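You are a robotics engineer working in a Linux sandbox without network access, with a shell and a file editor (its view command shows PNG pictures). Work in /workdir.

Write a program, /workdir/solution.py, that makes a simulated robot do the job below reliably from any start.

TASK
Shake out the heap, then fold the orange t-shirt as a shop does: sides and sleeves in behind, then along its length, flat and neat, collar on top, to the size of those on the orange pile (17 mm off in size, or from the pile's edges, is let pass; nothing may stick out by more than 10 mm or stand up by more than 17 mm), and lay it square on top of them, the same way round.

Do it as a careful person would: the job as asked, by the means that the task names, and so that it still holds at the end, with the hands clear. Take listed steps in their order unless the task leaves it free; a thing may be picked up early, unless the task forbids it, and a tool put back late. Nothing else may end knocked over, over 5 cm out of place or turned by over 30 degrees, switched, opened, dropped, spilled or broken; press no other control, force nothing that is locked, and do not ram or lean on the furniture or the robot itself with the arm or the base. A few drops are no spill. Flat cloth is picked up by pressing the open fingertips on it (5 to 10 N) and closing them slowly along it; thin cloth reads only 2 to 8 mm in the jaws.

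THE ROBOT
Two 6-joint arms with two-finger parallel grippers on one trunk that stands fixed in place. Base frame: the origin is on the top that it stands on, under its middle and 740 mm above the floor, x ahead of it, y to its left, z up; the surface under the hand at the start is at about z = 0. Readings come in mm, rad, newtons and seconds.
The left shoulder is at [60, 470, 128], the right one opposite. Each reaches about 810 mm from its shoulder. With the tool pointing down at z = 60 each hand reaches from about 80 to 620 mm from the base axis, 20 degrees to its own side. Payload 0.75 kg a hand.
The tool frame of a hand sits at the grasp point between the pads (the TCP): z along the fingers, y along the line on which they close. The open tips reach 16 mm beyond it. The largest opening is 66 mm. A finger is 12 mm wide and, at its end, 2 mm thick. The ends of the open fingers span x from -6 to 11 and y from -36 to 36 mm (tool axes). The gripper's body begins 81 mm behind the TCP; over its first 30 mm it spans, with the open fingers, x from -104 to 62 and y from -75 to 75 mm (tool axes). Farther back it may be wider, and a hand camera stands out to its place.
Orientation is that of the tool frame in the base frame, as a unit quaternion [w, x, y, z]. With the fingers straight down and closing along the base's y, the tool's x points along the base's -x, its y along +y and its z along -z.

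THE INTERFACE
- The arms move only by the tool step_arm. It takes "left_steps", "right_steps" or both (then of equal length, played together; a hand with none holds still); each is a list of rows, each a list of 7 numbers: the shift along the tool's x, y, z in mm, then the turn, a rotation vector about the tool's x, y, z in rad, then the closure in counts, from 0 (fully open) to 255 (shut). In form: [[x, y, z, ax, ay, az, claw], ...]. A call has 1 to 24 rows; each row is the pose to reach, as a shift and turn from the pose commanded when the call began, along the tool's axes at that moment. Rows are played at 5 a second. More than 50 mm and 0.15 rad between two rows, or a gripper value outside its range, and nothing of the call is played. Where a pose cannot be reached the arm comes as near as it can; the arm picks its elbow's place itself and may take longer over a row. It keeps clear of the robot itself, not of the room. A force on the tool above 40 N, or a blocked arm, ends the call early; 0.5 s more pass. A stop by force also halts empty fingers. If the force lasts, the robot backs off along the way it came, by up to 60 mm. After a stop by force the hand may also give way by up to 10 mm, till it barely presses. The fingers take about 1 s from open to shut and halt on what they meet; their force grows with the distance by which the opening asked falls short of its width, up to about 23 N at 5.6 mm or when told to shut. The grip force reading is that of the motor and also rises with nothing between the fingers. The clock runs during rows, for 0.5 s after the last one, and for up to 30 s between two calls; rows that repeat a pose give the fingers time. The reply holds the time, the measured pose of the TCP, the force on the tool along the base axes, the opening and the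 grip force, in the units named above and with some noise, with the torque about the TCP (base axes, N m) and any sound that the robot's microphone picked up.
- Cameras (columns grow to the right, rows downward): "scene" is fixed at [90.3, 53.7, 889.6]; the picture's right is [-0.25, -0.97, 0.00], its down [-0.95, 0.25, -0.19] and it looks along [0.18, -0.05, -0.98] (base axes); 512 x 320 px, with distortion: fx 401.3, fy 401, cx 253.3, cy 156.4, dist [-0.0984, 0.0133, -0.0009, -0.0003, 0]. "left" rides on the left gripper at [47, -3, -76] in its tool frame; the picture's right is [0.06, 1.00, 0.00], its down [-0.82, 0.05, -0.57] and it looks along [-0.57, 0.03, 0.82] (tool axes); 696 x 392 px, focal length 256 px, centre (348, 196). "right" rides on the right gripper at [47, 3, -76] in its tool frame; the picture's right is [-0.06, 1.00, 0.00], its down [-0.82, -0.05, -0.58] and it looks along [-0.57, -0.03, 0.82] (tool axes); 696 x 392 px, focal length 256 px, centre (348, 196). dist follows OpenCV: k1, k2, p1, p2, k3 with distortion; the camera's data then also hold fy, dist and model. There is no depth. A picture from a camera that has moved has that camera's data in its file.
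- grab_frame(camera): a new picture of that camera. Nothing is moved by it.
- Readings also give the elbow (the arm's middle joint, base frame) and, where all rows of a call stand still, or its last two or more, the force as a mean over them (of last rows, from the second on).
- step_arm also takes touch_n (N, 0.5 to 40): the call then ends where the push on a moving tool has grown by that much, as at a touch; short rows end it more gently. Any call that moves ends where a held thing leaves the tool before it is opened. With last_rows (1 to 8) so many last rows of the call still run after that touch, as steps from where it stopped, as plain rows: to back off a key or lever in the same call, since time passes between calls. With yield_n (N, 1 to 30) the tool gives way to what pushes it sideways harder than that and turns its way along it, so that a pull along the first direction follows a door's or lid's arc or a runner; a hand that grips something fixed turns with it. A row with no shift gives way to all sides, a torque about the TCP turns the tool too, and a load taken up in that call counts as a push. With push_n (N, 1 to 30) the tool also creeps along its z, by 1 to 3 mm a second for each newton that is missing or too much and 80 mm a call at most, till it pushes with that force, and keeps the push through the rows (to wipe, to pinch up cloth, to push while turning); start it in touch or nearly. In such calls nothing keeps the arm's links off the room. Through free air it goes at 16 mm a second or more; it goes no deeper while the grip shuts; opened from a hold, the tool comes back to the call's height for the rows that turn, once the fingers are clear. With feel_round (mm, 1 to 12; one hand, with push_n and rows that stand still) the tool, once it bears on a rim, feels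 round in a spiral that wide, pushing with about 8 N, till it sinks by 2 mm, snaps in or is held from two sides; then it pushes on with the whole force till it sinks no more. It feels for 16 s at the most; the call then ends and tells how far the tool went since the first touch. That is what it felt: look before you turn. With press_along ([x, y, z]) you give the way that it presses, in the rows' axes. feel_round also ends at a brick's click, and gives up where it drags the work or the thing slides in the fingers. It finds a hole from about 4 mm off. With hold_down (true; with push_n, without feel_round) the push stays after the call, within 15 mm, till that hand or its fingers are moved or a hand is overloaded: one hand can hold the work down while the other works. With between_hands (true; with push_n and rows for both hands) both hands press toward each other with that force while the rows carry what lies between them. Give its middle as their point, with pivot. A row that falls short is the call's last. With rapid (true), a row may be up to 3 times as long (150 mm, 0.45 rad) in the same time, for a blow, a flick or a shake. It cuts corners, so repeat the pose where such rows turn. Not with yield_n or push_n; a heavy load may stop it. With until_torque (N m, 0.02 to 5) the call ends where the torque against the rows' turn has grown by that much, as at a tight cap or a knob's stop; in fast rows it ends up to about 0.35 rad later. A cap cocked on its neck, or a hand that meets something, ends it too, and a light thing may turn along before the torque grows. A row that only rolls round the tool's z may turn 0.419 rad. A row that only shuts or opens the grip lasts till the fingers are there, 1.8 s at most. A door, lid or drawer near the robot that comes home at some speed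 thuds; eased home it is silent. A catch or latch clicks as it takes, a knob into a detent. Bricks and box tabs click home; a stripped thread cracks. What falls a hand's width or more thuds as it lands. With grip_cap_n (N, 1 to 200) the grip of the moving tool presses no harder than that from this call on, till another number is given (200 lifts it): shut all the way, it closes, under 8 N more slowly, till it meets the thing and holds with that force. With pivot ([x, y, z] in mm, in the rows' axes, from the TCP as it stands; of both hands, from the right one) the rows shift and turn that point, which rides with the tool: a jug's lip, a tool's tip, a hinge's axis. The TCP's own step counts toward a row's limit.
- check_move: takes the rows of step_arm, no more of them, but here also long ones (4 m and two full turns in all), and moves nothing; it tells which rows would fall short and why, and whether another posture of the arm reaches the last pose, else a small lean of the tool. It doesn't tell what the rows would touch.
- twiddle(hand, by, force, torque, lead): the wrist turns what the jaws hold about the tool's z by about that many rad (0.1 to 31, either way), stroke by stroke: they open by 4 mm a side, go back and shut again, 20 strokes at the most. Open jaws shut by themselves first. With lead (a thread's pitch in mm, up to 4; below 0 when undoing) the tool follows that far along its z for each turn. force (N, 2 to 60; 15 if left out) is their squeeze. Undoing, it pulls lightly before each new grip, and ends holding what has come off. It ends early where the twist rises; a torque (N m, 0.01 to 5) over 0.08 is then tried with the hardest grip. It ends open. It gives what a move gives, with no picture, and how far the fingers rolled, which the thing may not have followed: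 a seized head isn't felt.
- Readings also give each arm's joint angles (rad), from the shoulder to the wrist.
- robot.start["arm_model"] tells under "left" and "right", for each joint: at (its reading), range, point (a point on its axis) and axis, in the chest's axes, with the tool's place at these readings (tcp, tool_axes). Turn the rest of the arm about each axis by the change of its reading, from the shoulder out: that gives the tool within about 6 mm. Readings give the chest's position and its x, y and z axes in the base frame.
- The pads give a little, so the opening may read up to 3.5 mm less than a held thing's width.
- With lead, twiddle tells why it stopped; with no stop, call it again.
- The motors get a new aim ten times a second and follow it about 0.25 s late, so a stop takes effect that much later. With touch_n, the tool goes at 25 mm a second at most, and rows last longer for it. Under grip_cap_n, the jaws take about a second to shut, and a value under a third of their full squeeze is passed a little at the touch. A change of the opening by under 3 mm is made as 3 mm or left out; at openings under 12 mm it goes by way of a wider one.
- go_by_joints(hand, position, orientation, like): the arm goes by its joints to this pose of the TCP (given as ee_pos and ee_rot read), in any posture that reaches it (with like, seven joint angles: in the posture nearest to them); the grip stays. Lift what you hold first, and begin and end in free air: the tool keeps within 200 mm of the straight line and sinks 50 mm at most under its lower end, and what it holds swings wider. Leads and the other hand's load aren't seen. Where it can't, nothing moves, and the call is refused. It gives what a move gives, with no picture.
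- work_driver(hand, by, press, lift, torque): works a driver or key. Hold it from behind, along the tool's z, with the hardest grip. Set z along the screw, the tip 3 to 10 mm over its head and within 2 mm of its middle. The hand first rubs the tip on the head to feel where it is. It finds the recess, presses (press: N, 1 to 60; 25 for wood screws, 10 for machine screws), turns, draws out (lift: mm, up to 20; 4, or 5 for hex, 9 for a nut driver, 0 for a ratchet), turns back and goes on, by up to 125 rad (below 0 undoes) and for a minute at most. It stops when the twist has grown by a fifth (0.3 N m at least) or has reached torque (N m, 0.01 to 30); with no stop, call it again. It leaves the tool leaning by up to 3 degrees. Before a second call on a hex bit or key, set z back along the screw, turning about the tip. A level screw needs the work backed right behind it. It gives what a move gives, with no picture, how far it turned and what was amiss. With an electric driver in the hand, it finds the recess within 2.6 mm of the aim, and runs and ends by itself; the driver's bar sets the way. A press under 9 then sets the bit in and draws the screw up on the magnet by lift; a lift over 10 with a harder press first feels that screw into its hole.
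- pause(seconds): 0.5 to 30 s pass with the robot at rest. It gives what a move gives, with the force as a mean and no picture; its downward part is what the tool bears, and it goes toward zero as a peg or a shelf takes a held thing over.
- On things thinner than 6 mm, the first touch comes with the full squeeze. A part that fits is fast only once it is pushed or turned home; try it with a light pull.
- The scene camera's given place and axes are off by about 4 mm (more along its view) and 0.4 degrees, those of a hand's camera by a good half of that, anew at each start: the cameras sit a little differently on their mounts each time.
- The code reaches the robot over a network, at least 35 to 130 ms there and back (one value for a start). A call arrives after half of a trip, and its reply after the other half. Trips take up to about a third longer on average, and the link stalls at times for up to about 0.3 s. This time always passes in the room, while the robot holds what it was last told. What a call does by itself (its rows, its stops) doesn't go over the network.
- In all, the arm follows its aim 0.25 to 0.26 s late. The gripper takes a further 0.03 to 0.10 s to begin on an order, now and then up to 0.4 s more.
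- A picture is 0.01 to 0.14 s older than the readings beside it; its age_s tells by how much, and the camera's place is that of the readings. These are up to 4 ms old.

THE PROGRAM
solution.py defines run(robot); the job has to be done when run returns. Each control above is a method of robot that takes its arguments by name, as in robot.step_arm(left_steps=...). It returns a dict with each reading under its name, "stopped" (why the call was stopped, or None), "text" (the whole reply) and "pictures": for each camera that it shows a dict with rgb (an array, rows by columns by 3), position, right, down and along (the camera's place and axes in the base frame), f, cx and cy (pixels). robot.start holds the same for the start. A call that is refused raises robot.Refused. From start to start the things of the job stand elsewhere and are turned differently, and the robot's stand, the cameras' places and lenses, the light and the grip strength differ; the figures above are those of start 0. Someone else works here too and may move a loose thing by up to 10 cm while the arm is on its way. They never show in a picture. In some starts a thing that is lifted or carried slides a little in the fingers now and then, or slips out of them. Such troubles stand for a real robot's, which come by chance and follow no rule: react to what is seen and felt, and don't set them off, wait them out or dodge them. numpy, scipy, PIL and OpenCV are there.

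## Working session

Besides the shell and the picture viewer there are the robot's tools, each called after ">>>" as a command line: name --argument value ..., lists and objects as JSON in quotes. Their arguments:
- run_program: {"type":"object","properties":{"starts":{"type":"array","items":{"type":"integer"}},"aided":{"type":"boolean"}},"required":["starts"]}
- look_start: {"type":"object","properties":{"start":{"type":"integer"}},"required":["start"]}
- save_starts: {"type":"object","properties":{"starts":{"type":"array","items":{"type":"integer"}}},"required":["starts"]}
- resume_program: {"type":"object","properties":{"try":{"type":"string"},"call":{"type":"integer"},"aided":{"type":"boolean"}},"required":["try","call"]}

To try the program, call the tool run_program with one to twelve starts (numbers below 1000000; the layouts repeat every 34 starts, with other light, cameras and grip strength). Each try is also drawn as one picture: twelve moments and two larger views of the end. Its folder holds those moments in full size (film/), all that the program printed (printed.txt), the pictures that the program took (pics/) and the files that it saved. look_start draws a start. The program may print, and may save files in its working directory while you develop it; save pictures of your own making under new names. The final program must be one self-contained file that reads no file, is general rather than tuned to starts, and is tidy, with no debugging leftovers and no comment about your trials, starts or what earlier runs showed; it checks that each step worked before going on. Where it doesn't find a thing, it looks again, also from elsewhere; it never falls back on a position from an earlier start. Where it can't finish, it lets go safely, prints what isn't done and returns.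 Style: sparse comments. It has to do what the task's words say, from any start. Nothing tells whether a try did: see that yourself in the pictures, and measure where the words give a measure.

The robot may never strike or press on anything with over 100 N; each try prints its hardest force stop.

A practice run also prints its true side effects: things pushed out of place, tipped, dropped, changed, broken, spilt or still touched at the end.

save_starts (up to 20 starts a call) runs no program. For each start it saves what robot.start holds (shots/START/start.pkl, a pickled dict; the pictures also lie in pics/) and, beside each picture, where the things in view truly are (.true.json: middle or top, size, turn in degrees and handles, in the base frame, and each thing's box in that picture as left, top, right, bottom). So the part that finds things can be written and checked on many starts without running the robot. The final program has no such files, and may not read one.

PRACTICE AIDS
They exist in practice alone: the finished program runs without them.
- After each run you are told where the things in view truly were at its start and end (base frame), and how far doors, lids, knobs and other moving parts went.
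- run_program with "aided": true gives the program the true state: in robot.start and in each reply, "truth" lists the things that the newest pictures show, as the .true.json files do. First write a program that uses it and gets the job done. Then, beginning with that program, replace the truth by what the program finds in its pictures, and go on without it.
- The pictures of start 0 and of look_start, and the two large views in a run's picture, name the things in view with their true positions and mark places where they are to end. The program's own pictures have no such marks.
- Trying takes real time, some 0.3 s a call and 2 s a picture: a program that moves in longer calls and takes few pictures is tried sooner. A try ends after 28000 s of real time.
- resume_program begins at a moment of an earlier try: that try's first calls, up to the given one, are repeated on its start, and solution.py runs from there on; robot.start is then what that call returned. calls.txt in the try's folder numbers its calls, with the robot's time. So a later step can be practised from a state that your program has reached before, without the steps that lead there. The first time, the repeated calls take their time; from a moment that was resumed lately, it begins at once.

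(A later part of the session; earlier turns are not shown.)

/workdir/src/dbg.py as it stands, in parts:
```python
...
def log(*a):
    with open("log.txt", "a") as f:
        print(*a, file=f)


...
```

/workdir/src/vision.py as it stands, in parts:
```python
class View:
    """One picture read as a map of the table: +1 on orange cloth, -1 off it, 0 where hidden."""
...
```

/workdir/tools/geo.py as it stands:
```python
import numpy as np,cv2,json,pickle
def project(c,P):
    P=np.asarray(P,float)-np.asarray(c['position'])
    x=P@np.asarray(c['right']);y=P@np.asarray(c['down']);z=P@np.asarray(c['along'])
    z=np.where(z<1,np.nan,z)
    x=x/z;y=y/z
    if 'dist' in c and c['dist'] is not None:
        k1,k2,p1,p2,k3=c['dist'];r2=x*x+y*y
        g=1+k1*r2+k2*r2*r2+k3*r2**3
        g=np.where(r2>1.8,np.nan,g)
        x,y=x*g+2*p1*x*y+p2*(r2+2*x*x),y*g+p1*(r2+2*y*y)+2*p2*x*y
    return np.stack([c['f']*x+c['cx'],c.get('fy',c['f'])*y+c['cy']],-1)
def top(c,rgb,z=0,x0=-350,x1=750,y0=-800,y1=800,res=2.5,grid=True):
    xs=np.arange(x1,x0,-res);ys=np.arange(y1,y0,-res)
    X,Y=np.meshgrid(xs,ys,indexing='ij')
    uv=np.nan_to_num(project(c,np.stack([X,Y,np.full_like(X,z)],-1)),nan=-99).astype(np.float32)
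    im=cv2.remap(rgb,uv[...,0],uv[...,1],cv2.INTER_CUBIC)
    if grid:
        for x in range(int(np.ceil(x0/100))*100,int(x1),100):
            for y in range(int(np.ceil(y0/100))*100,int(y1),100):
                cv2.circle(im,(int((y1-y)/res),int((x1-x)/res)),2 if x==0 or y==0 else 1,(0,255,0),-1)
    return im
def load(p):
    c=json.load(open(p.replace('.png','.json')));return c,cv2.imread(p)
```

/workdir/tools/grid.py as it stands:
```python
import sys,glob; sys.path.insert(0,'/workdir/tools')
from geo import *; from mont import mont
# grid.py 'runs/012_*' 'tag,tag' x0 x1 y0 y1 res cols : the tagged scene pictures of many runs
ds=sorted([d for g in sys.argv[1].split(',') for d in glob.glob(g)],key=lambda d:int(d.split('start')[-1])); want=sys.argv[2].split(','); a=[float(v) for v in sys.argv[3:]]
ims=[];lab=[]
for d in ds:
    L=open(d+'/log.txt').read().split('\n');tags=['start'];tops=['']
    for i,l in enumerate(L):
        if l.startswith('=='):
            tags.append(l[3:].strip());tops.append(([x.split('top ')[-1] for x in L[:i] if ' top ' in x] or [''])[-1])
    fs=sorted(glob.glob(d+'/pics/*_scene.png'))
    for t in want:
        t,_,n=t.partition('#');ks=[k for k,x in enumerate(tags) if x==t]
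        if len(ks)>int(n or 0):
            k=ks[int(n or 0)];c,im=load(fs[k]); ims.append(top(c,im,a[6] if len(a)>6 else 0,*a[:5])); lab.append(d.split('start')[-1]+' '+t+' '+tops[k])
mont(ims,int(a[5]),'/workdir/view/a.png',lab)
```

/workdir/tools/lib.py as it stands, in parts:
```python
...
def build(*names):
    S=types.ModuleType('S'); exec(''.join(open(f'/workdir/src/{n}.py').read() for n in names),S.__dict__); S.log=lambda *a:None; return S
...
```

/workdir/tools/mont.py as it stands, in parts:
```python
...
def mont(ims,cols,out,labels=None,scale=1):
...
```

View /workdir/view/a.png

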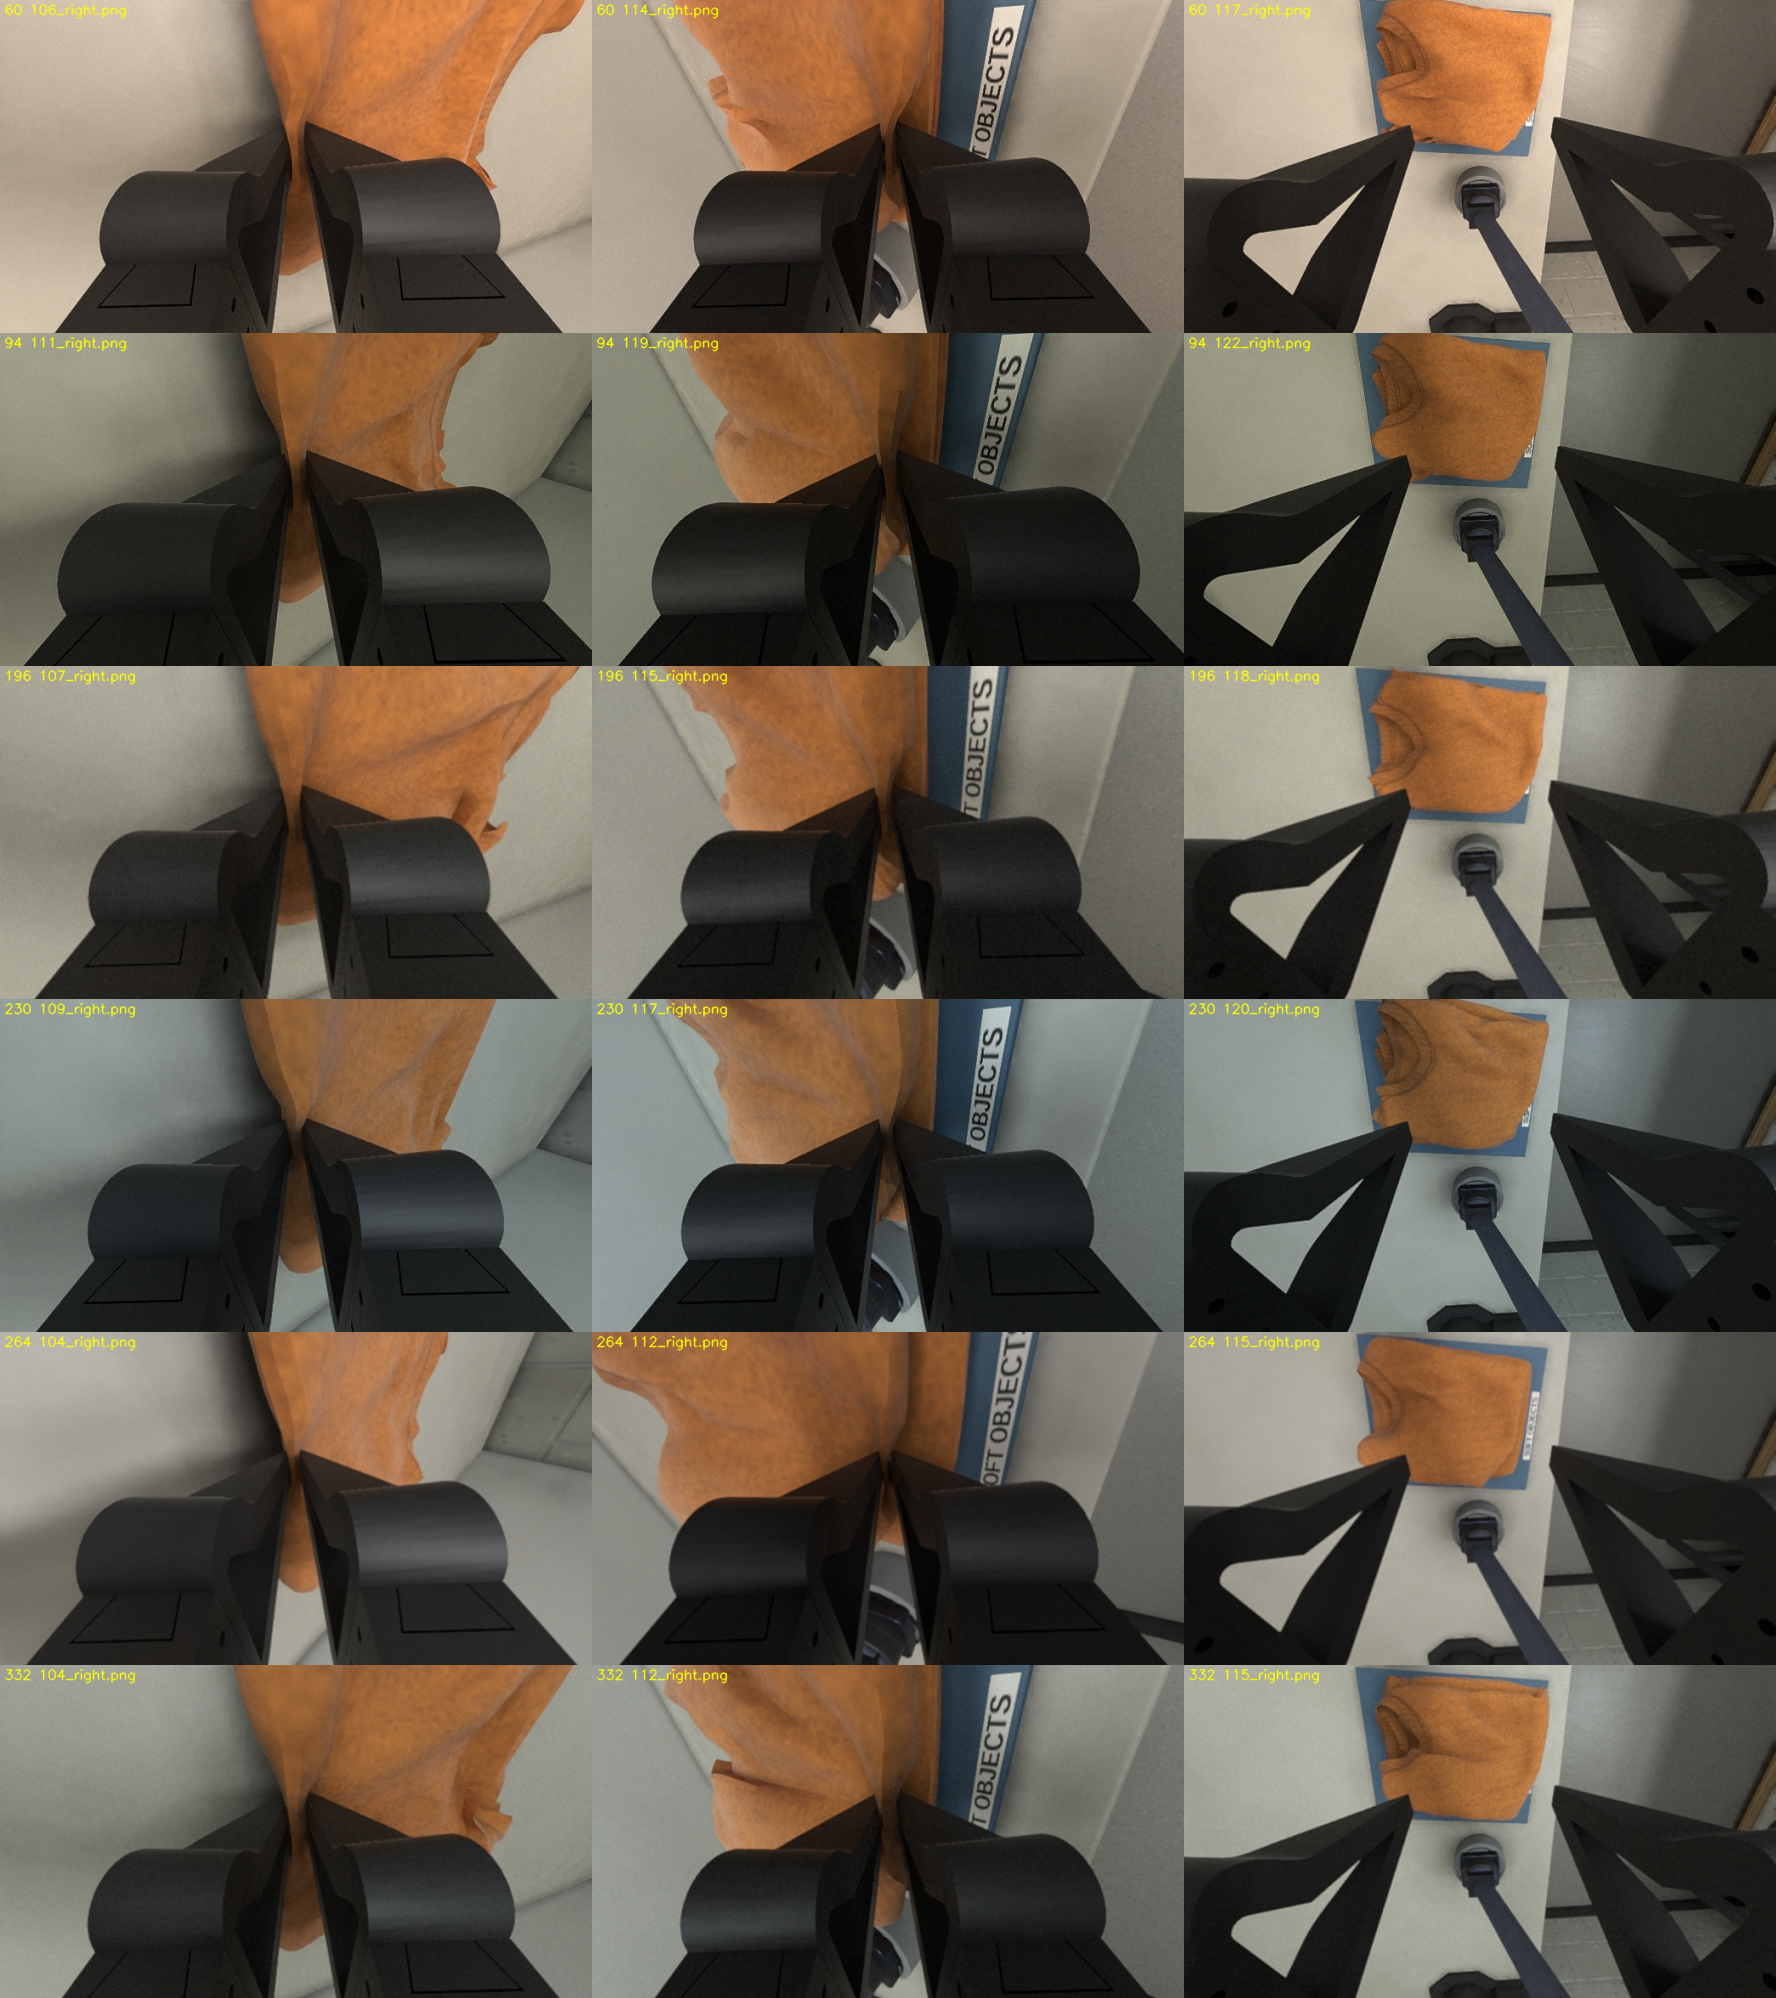

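```bash
cd /workdir; python tools/grid.py 'runs/013_*' 'S1 dropped' 150 600 -150 400 1.6 6 60; cp view/a.png view/b.png
for s in 60 94 128 162 196 230 264 298 332 366 400 434; do echo -n "$s: "; grep -E 'SCOOP|PINCH|stretch' runs/013_start$s/log.txt | sed -E 's/\([^)]*\)//; s/SCOOP //; s/PINCH /P/; s/right/r/; s/left/l/; s/ +/ /g;s/stretch/st/' | tr '\n' '|'; echo; done
python - <<'E'
import re,json,numpy as np
for s in (60,94,128,162,196,230,264,298,332,366,400,434):
    L=open(f'/workdir/runs/013_start{s}/log.txt').read().split('\n')
    out=[]
    for i,l in enumerate(L):
        if l.startswith('==') and l[3:] in('flat','stack','stack hung','end'):
            t=[x for x in L[:i] if 'truth' in x][-1];out.append(t.split()[1])
    k=[i for i,l in enumerate(L) if 'rapid' in l][1]
    print(s,'hang',L[k+1].split()[1],'\n    stack',out[1],'\n    hung ',out[2])
E
```

```text
60: r op 2.6 in 13 side 1|Pr 45 op 5.2|Pl 45 op 3.5| st 385 378 0.8| st 389 388 5.2|r op 2.9 in 11 side -3|l op 2.3 in 12 side 2|l op 4.9 in 14 side -3|r op 7.0 in 17 side 1|r op 4.1 in 26 side -1|
94: r op 2.5 in 13 side 0|Pr 56 op 4.0|Pl 56 op 3.9| st 395 388 -0.0| st 398 398 5.9|r op 2.4 in 11 side -4|l op 3.1 in 12 side 1|l op 5.5 in 15 side -2|r op 3.4 in 17 side 2|r op 5.0 in 25 side -1|
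128: r op 2.0 in 12 side 0|Pr 45 op 2.3|Pl 45 op 3.1| st 384 372 -0.8| st 388 382 6.1|r op 2.7 in 10 side -4|l op 3.1 in 13 side 2|l op 3.9 in 15 side -1|r op 5.1 in 17 side 1|r op 3.9 in 27 side -1|
162: r op 1.7 in 14 side 0|Pr 56 op 2.6|Pl 56 op 3.3| st 394 381 -0.2| st 398 391 5.1|r op 2.0 in 10 side -5|l op 2.3 in 13 side 1|l op 2.3 in 14 side -2|r op 2.3 in 17 side 2|r op 4.3 in 42 side -2|
196: r op 1.7 in 12 side 0|Pr 45 op 3.2|Pl 45 op 2.8| st 379 372 0.1| st 383 382 6.1|r op 2.2 in 11 side -2|l op 2.9 in 12 side 1|l op 3.6 in 15 side -2|r op 3.4 in 18 side 2|r op 3.5 in 24 side -3|
230: r op 2.2 in 12 side 1|Pr 56 op 3.3|Pl 56 op 3.3| st 390 379 0.5| st 395 389 4.9|r op 2.2 in 12 side -4|l op 3.0 in 11 side 1|l op 3.7 in 14 side -3|r op 5.5 in 16 side 1|r op 4.1 in 25 side 0|
264: r op 2.7 in 12 side 1|Pr 45 op 3.5|Pl 45 op 3.1| st 377 366 -0.0| st 381 376 5.7|r op 3.1 in 12 side -2|l op 3.5 in 12 side 0|l op 6.2 in 15 side -3|r op 3.1 in 17 side 2|r op 3.9 in 27 side -1|
298: r op 1.7 in 12 side 1|Pr 56 op 3.7|Pl 56 op 3.4| st 382 367 0.8| st 388 377 6.4|r op 2.8 in 12 side -3|l op 2.8 in 12 side -1|l op 4.0 in 15 side -3|r op 3.4 in 17 side 1|r op 6.1 in 43 side -2|
332: r op 2.4 in 13 side 2|Pr 45 op 3.4|Pl 45 op 3.2| st 389 377 -0.1| st 393 387 5.3|r op 2.2 in 12 side -4|l op 2.8 in 12 side 1|l op 3.3 in 16 side -2|r op 5.3 in 18 side 3|r op 4.3 in 25 side -1|
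366: r op 2.3 in 12 side 1|Pr 56 op 3.3|Pl 56 op 3.0| st 397 388 -0.3| st 401 398 4.8|r op 2.3 in 12 side -4|l op 2.6 in 11 side 0|l op 6.9 in 14 side -3|r op 4.0 in 18 side 2|r op 5.3 in 26 side -2|
400: r op 1.7 in 13 side 1|Pr 45 op 3.4|Pl 45 op 3.7| st 371 362 -0.4| st 376 372 5.9|r op 2.6 in 11 side -3|l op 2.9 in 11 side 2|l op 4.1 in 15 side -1|r op 3.6 in 17 side 2|r op 3.6 in 27 side -2|
434: r op 1.9 in 12 side 0|Pr 56 op 3.4|Pl 56 op 3.1| st 368 358 -0.0| st 373 368 5.7|r op 2.7 in 11 side 0|l op 2.9 in 9 side 2|l op 4.2 in 14 side -2|r op 3.8 in 18 side 3|r op 6.1 in 42 side -1|
60 hang [[335,-94,520],[285,-91,240],[367,-37,34],[346,201,400],[327,166,177]] 
    stack [[358,138,6],[277,142,19],[393,49,10],[297,30,16],[324,146,2]] 
    hung  [[381,109,82],[309,156,85],[335,90,169],[306,135,204],[341,178,96]]
94 hang [[324,-95,523],[279,-88,240],[354,-31,34],[338,193,410],[353,169,179]] 
    stack [[354,154,9],[270,162,19],[380,65,13],[273,50,22],[312,162,2]] 
    hung  [[343,135,96],[295,161,100],[318,91,176],[278,140,211],[317,165,95]]
128 hang [[315,-101,513],[275,-129,239],[354,-16,29],[339,200,416],[355,186,179]] 
    stack [[405,135,16],[271,128,30],[430,53,16],[375,33,12],[315,144,2]] 
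    hung  [[379,109,81],[309,156,85],[333,73,146],[353,100,135],[353,167,82]]
162 hang [[325,-91,521],[281,-107,241],[366,-36,33],[343,204,399],[335,173,174]] 
    stack [[362,146,27],[283,141,19],[387,79,8],[301,49,21],[306,179,2]] 
    hung  [[351,224,113],[305,219,146],[301,126,167],[329,33,73],[330,217,77]]
196 hang [[321,-86,514],[255,-75,237],[395,-8,29],[335,201,406],[367,178,171]] 
    stack [[345,129,8],[261,120,26],[389,41,6],[276,30,19],[337,142,2]] 
    hung  [[371,110,90],[306,141,99],[321,71,167],[292,113,179],[358,119,74]]
230 hang [[324,-98,527],[382,-99,242],[348,-37,45],[341,196,413],[329,171,185]] 
    stack [[368,165,2],[269,169,15],[406,47,9],[317,35,14],[337,151,2]] 
    hung  [[382,128,66],[315,167,82],[331,82,183],[329,159,217],[344,176,101]]
264 hang [[323,-93,520],[379,-88,233],[364,-34,33],[345,207,400],[321,165,177]] 
    stack [[374,130,12],[276,129,28],[378,50,7],[299,1,11],[337,133,2]] 
    hung  [[381,112,71],[293,157,92],[321,89,138],[310,129,213],[339,146,82]]
298 hang [[326,-89,521],[391,-82,230],[360,-23,36],[343,197,424],[350,182,180]] 
    stack [[365,145,8],[256,146,19],[412,43,10],[311,49,13],[320,146,2]] 
    hung  [[364,126,74],[289,151,88],[302,89,172],[329,168,173],[324,174,91]]
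332 hang [[328,-98,525],[295,-93,247],[368,-36,35],[344,208,407],[334,166,180]] 
    stack [[372,141,4],[263,135,29],[414,57,7],[313,40,20],[350,146,2]] 
    hung  [[382,144,96],[303,156,93],[342,79,158],[325,148,203],[361,158,88]]
366 hang [[325,-96,521],[381,-105,235],[352,-31,38],[333,197,411],[350,174,181]] 
    stack [[362,141,11],[270,139,24],[392,52,7],[300,36,22],[317,154,2]] 
    hung  [[353,102,74],[285,167,89],[303,88,166],[290,150,203],[328,181,88]]
400 hang [[315,-102,512],[261,-107,241],[370,-20,31],[339,193,421],[356,184,177]] 
    stack [[371,115,19],[273,115,25],[387,57,6],[290,16,11],[356,146,2]] 
    hung  [[364,115,72],[302,139,82],[340,89,137],[308,114,183],[362,134,58]]
434 hang [[322,-96,521],[263,-190,255],[374,-19,22],[343,194,422],[354,181,179]] 
    stack [[370,132,5],[273,125,22],[348,81,8],[270,-8,10],[371,130,2]] 
    hung  [[378,137,71],[294,156,85],[356,127,131],[296,116,227],[339,113,76]]
```

View /workdir/view/b.png

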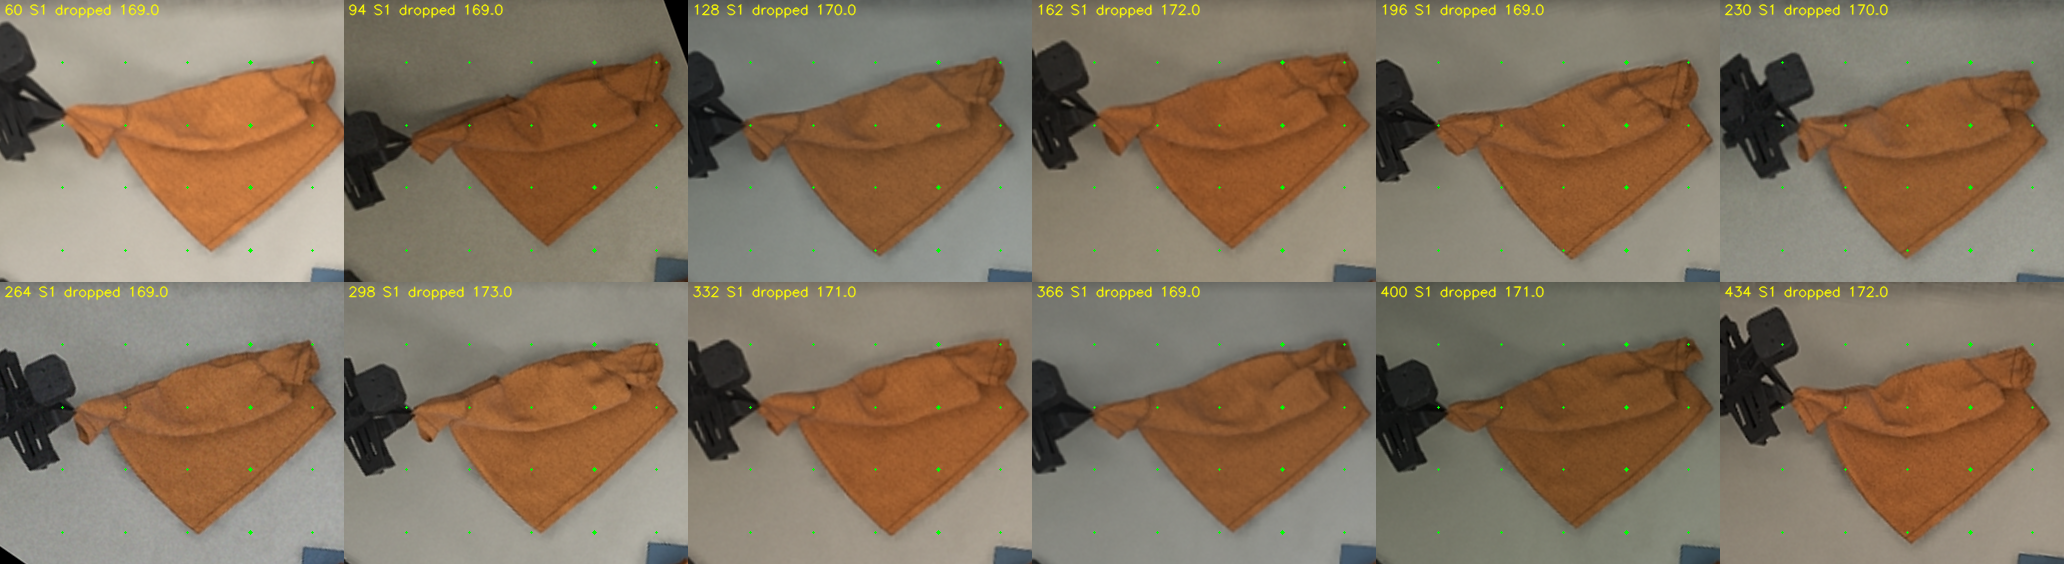

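```bash
cd /workdir; python - <<'E'
import sys,glob;sys.path.insert(0,'/workdir/tools')
import cv2,lib,numpy as np;from mont import mont
S=lib.build('base','moves','vision')
ims=[];lab=[]
for s in (60,94,264):
    fs=sorted(glob.glob(f'/workdir/runs/013_start{s}/pics/*_right.png'))
    for f in (fs[-8],fs[-7]):
        ims.append(cv2.imread(f));lab.append(f'{s} {f[-13:]}')
    V=S.View(lib.cam(fs[-8]));ims.append(cv2.cvtColor(((V.score+1)*127).astype(np.uint8),cv2.COLOR_GRAY2BGR));lab.append('')
mont(ims,3,'/workdir/view/a.png',lab,0.8)
E
grep -h '^pile' runs/013_*/log.txt | cut -c1-100
```

```text
pile [  31. -205.] [ 0.99254615 -0.12186934] off [0. 0.] None (array([ -48.21898239, -279.90395737])
pile [  32. -204.] [ 0.9945219  -0.10452846] off [20. 11.] (array([ -68.64826089, -243.19410135]), a
pile [  29. -208.] [ 0.98480775 -0.17364818] off [0. 0.] None (array([ -53.94376167, -278.16289903])
pile [  29. -208.] [ 0.99026807 -0.1391731 ] off [0. 0.] None (array([ -51.23582506, -279.52945112])
pile [  31. -205.] [ 0.99026807 -0.1391731 ] off [20.  8.] (array([ -70.45966906, -240.72723826]), a
pile [  30. -206.] [ 0.99026807 -0.1391731 ] off [30.  5.] (array([ -64.45705915, -242.7113909 ]), a
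pile [  32. -204.] [ 0.99254615 -0.12186934] off [0. 0.] None (array([ -46.85337435, -275.92631892])
pile [  34. -202.] [ 0.9961947  -0.08715574] off [0. 0.] None None
pile [  31. -204.] [ 0.99254615 -0.12186934] off [0. 0.] None (array([ -47.9752437 , -276.91886507])
pile [  29. -207.] [ 0.99026807 -0.1391731 ] off [26.  9.] (array([ -66.51806065, -243.56227687]), a
pile [  33. -202.] [ 0.9945219  -0.10452846] off [0. 0.] None None
pile [  34. -201.] [ 0.9961947  -0.08715574] off [0. 0.] None None
```

View /workdir/view/a.png

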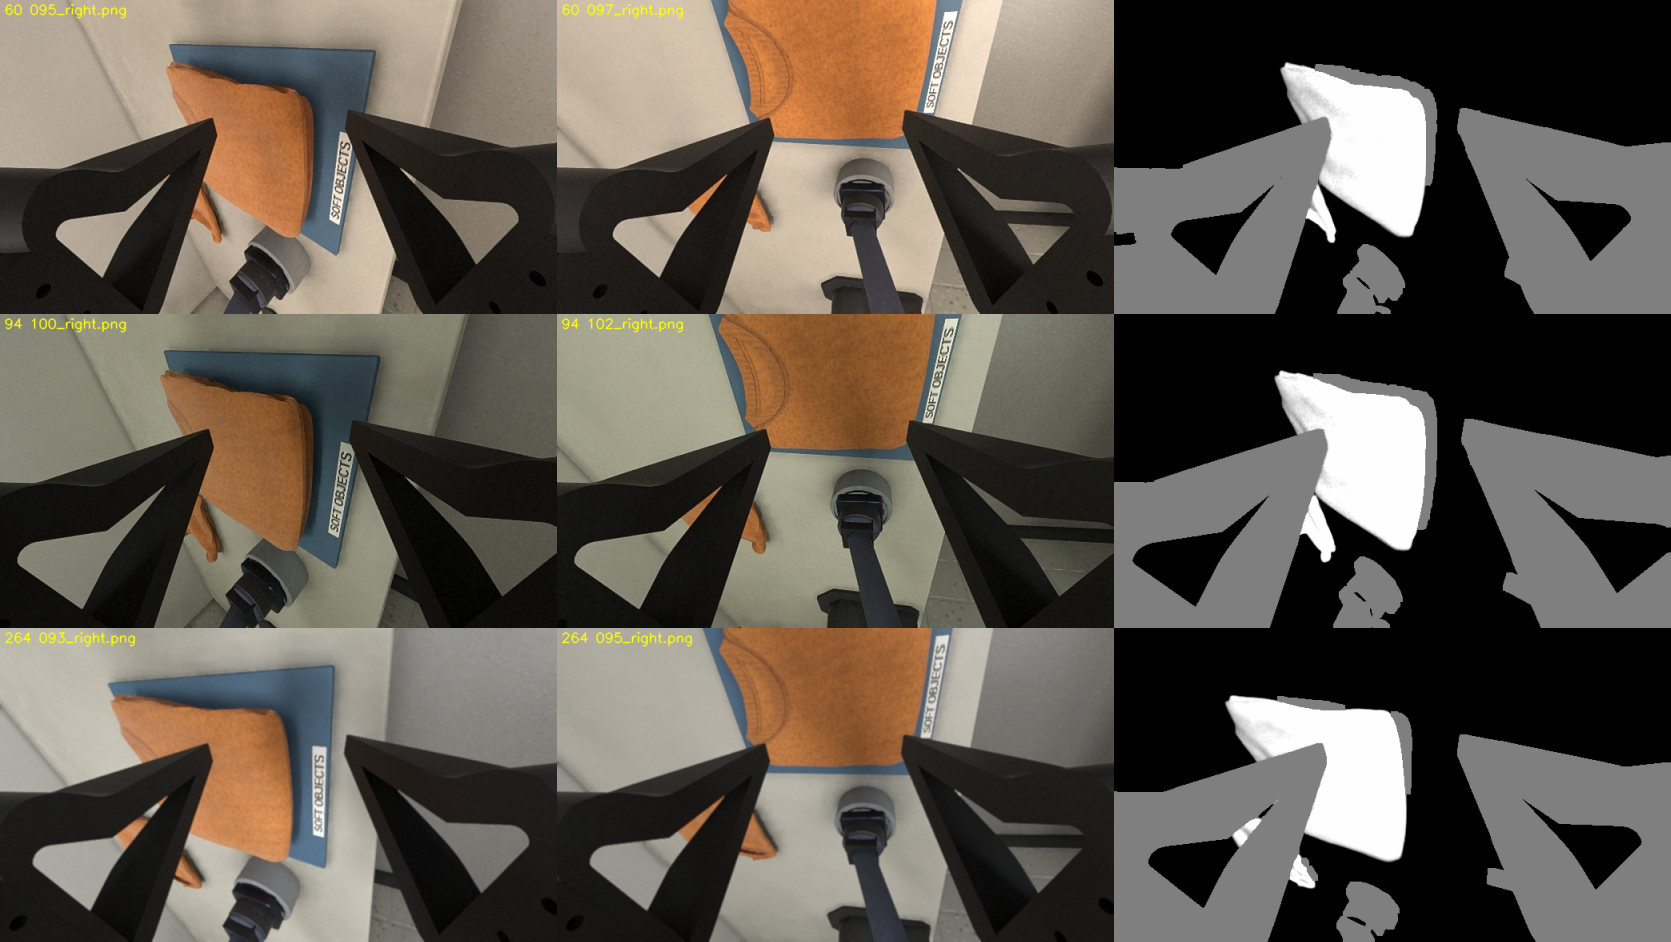

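```bash
cd /workdir; ls; wc -l src/*.py; cat src/base.py src/dbg.py src/moves.py
```

```text
pics
runs
shots
solution.py
src
start0
tools
view
  177 src/base.py
  176 src/base6.py
   29 src/dbg.py
   41 src/exp1.py
   69 src/exp2.py
   42 src/exp3.py
   34 src/exp4.py
  256 src/exp5.py
  335 src/exp6.py
  351 src/exp7.py
   74 src/grip.py
   82 src/grip6.py
    7 src/ids.py
   55 src/moves.py
   76 src/moves6.py
   70 src/vision.py
 1874 total
import math
import re
import time

import cv2
import numpy as np
from scipy.spatial.transform import Rotation

HANDS = ("left", "right")
SHOULDER = {"left": np.array([60.0, 470.0, 128.0]), "right": np.array([60.0, -470.0, 128.0])}
DOWN = np.diag([-1.0, 1.0, -1.0])
OPEN, SHUT = 0, 255
TIP = 16.0


def vec(*a):
    return np.array(a, float)


def unit(v):
    return v / max(np.linalg.norm(v), 1e-9)


def wrap(a):
    return (a + math.pi) % (2 * math.pi) - math.pi


def heading(a):
    return vec(math.cos(a), math.sin(a))


def angle_of(v):
    return math.atan2(v[1], v[0])


def tool(yaw, pitch=0.0, roll=0.0):
    """Tool axes: facing `yaw`, fingers swung forward by `pitch` and to the left by `roll`."""
    return Rotation.from_euler("ZYX", [yaw, -pitch, roll]).as_matrix() @ DOWN


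def azimuth(hand, p):
    return angle_of(np.asarray(p)[:2] - SHOULDER[hand][:2])


def joints(hand, p, R):
    """Wrist distance, shoulder, elbow, forearm roll, wrist bend and tool roll for a pose."""
    w = p - 200.0 * R[:, 2] - SHOULDER[hand]
    az, r, d = angle_of(w), math.hypot(w[0], w[1]), np.linalg.norm(w)
    c = min(d, 605.0)
    up = math.atan2(w[2], r) + math.acos(np.clip((306**2 + c * c - 300**2) / (2 * 306 * c), -1, 1))
    bend = math.pi - math.acos(np.clip((306**2 + 300**2 - c * c) / (2 * 306 * 300), -1, 1))
    M = Rotation.from_euler("ZY", [az, bend - up]).as_matrix().T @ R
    q5 = math.acos(np.clip(M[0, 2], -1, 1))
    q4 = math.atan2(M[1, 2], -M[2, 2])
    q6 = math.atan2(-M[0, 1], -M[0, 0])
    return d, math.pi / 2 - up - 0.196, bend + 0.196, q4, q5, q6


def slack(hand, p, R):
    """Margin to the arm's limits, roughly in mm; below 0 the pose is out of reach."""
    d, q2, q3, q4, q5, q6 = joints(hand, p, R)
    return min(602 - d, d - 190, 300 * (1.21 - q2), 200 * (2.16 - q5), 200 * (q5 - 0.25),
               200 * (2.6 - abs(q4)), 200 * (2.9 - abs(q6)))


def give(hand, p):
    """How far the soft arm yields under a light press there, in mm."""
    return 20 * (np.linalg.norm(p[:2] - SHOULDER[hand][:2]) / 600) ** 2


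class Pose:
    def __init__(self, p, R, grip):
        self.p, self.R, self.grip = np.array(p, float), np.array(R, float), grip

    def but(self, p=None, R=None, grip=None, by=(0, 0, 0)):
        return Pose((self.p if p is None else np.array(p, float)) + by, self.R if R is None else R,
                    self.grip if grip is None else grip)

    @property
    def tip(self):
        return self.p + TIP * self.R[:, 2]


def turn_between(a, b):
    return Rotation.from_matrix(a.T @ b).as_rotvec()


def blend(a, b, t):
    R = a.R @ Rotation.from_rotvec(t * turn_between(a.R, b.R)).as_matrix()
    return Pose(a.p + t * (b.p - a.p), R, a.grip + t * (b.grip - a.grip))


class Arms:
    """Base-frame motion on top of step_arm, keeping track of the commanded poses."""

    def __init__(self, robot):
        self.robot, self.now = robot, robot.start
        self.cmd = {h: Pose(self.pos(h), self.rot(h), OPEN if self.opening(h) > 30 else SHUT) for h in HANDS}

    def pos(self, h):
        return np.array(self.now[h + "_ee_pos"], float)

    def rot(self, h):
        w, x, y, z = self.now[h + "_ee_rot"]
        return Rotation.from_quat([x, y, z, w]).as_matrix()

    def opening(self, h):
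        return self.now[h + "_opening"]

    def rows(self, legs, step=45.0, turn=0.14):
        """Cuts legs ({hand: Pose}, optional "step" and least row count "n") into rows."""
        hands = [h for h in HANDS if any(h in leg for leg in legs)]
        at, out = {h: self.cmd[h] for h in hands}, []
        for leg in legs:
            to = {h: leg.get(h, at[h]) for h in hands}
            n = max([leg.get("n", 1)] + [math.ceil(max(
                np.linalg.norm(to[h].p - at[h].p) / leg.get("step", step),
                np.linalg.norm(turn_between(at[h].R, to[h].R)) / turn) - 1e-6) for h in hands])
            out += [{h: blend(at[h], to[h], (k + 1) / n) for h in hands} for k in range(n)]
            at = to
        return out

    def go(self, *legs, step=45.0, turn=0.14, **options):
        rows = self.rows(legs, step, turn)
        rows = self.rows([{h: within_reach(h, P) for h, P in row.items()} for row in rows], step + 4, turn + 0.005)
        for k in range(0, len(rows), 24):
            if not self.play(rows[k:k + 24], **options):
                return False
        return True

    def play(self, rows, **options):
        steps = {}
        for h in rows[0]:
            c = self.cmd[h]
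            steps[h + "_steps"] = [[*map(float, c.R.T @ (r[h].p - c.p)), *map(float, turn_between(c.R, r[h].R)),
                                    int(round(r[h].grip))] for r in rows]
        self.now = self.robot.step_arm(**steps, **options)
        stopped = self.now["stopped"]
        short = [int(k) for k in re.findall(r"out of reach[^\n]*?row (\d+)", self.now["text"])]
        for h in rows[0]:
            last = rows[min(short) - 1 if short else -1][h]
            if stopped or h + " hand out of reach" in self.now["text"]:
                last = last.but(p=self.pos(h), R=self.rot(h))
            elif "push_n" in options:
                way = last.R @ options.get("press_along", vec(0, 0, 1))
                last = last.but(by=way * (self.pos(h)[2] - 9 - last.p[2]) / way[2])
            self.cmd[h] = last
        trace(self, rows, options)
        return not (stopped or short)

    def picture(self, camera):
        return self.robot.grab_frame(camera=camera)["pictures"][camera]


def project(cam, P):
    P = np.asarray(P, float) - cam["position"]
    z = np.maximum(P @ cam["along"], 1e-3)
    x, y = P @ cam["right"] / z, P @ cam["down"] / z
    if cam.get("dist") is not None:
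        k1, k2, p1, p2, k3 = cam["dist"]
        r2 = np.minimum(x * x + y * y, 2.0)
        g = 1 + r2 * (k1 + r2 * (k2 + r2 * k3))
        x, y = x * g + 2 * p1 * x * y + p2 * (r2 + 2 * x * x), y * g + p1 * (r2 + 2 * y * y) + 2 * p2 * x * y
    return np.stack([cam["f"] * x + cam["cx"], cam.get("fy", cam["f"]) * y + cam["cy"]], -1)


def rays(cam, uv):
    uv = np.asarray(uv, float).reshape(-1, 1, 2)
    K = np.array([[cam["f"], 0, cam["cx"]], [0, cam.get("fy", cam["f"]), cam["cy"]], [0, 0, 1]])
    dist = cam.get("dist")
    n = cv2.undistortPoints(uv, K, None if dist is None else np.array(dist, float)).reshape(-1, 2)
    return n[:, :1] * cam["right"] + n[:, 1:] * cam["down"] + cam["along"]


def on_plane(cam, uv, z):
    d = rays(cam, uv)
    return cam["position"] + d * ((z - cam["position"][2]) / np.minimum(d[:, 2], -1e-3))[:, None]


T0 = time.time()


def log(*a):
    with open("log.txt", "a") as f:
        print(*a, file=f)


def trace(arms, rows, options):
    n = arms.now
    s = f"[t={n['time']:.1f} r={time.time()-T0:.0f}] {len(rows)}r {options or ''}"
    for h in rows[0]:
        w = rows[-1][h].p
        s += f" | {h[0]} {np.round(w).astype(int).tolist()} e{np.round(arms.pos(h)-w).astype(int).tolist()} op {n[h+'_opening']} F{np.round(n[h+'_force']).astype(int).tolist()}"
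    log(s.replace(", ", ","))
    for line in n["text"].split("\n"):
        if not line.startswith(("left_", "right_", "time", "chest", "left joints", "right joints")):
            log("    !", line)
    for t in n.get("truth") or []:
        if t["name"] == "orange t-shirt":
            log("    truth", str(np.array(t["own_corners"] + [t["neck"]]).astype(int).tolist()).replace(" ", ""), "open", t["lies_open"], "top", t["top_z"])
    import json
    rec = {k: v for k, v in n.items() if k not in ("pictures", "text")}
    rec["cmd"] = {h: [arms.cmd[h].p.tolist(), arms.cmd[h].R.tolist(), arms.cmd[h].grip] for h in HANDS}
    rec["moved"] = list(rows[0])
    with open("data.jsonl", "a") as f:
        f.write(json.dumps(rec, default=lambda o: np.asarray(o).tolist()) + "\n")


def counts(width):
    return 255 * (1 - width / 66)


def xyz(p, z):
    return vec(p[0], p[1], z)


def left_of(u):
    return vec(-u[1], u[0])


def swung(R, toward, angle):
    """The tool axes R with the fingers swung toward a level direction."""
    return Rotation.from_rotvec(angle * vec(toward[1], -toward[0], 0)).as_matrix() @ R


def aim(hand, tip, R, grip=SHUT, margin=20):
    """The pose with the fingertips at `tip`, leaning from R no more than the reach demands."""
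    out, best = heading(azimuth(hand, tip)), None
    for lean in sorted(np.arange(-0.8, 1.5, 0.05), key=abs):
        Q = swung(R, out, lean)
        pose = Pose(tip - TIP * Q[:, 2], Q, grip)
        s = slack(hand, pose.p, Q)
        if s >= margin:
            return pose
        if best is None or s > best[0]:
            best = s, pose
    log("no reach", hand, np.round(tip), round(best[0]))
    return best[1]


def within_reach(hand, pose):
    return pose if slack(hand, pose.p, pose.R) > 3 else aim(hand, pose.tip, pose.R, pose.grip, 4)


def aim_flat(hand, at, yaw, width, pitch=0.0, give_yaw=0.4, z=0.0):
    """A pinching pose with both open fingertips level."""
    options = []
    for dy in np.linspace(-give_yaw, give_yaw, 9):
        for b in np.arange(-0.6, 0.65, 0.1):
            R = tool(yaw + dy, b)
            pose = Pose(xyz(at, z) - TIP * R[:, 2], R, counts(width))
            s = min(slack(hand, pose.p, R), slack(hand, pose.p + (0, 0, 50), R))
            options.append((min(s, 14) - 14 * abs(dy) - 8 * abs(b - pitch), s, pose))
    _, s, pose = max(options, key=lambda o: o[0])
    if s < 5:
        log("no reach flat", hand, np.round(at), round(s))
    return pose


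def yaw_of(R):
    return angle_of(R[:2, 1]) - math.pi / 2
```

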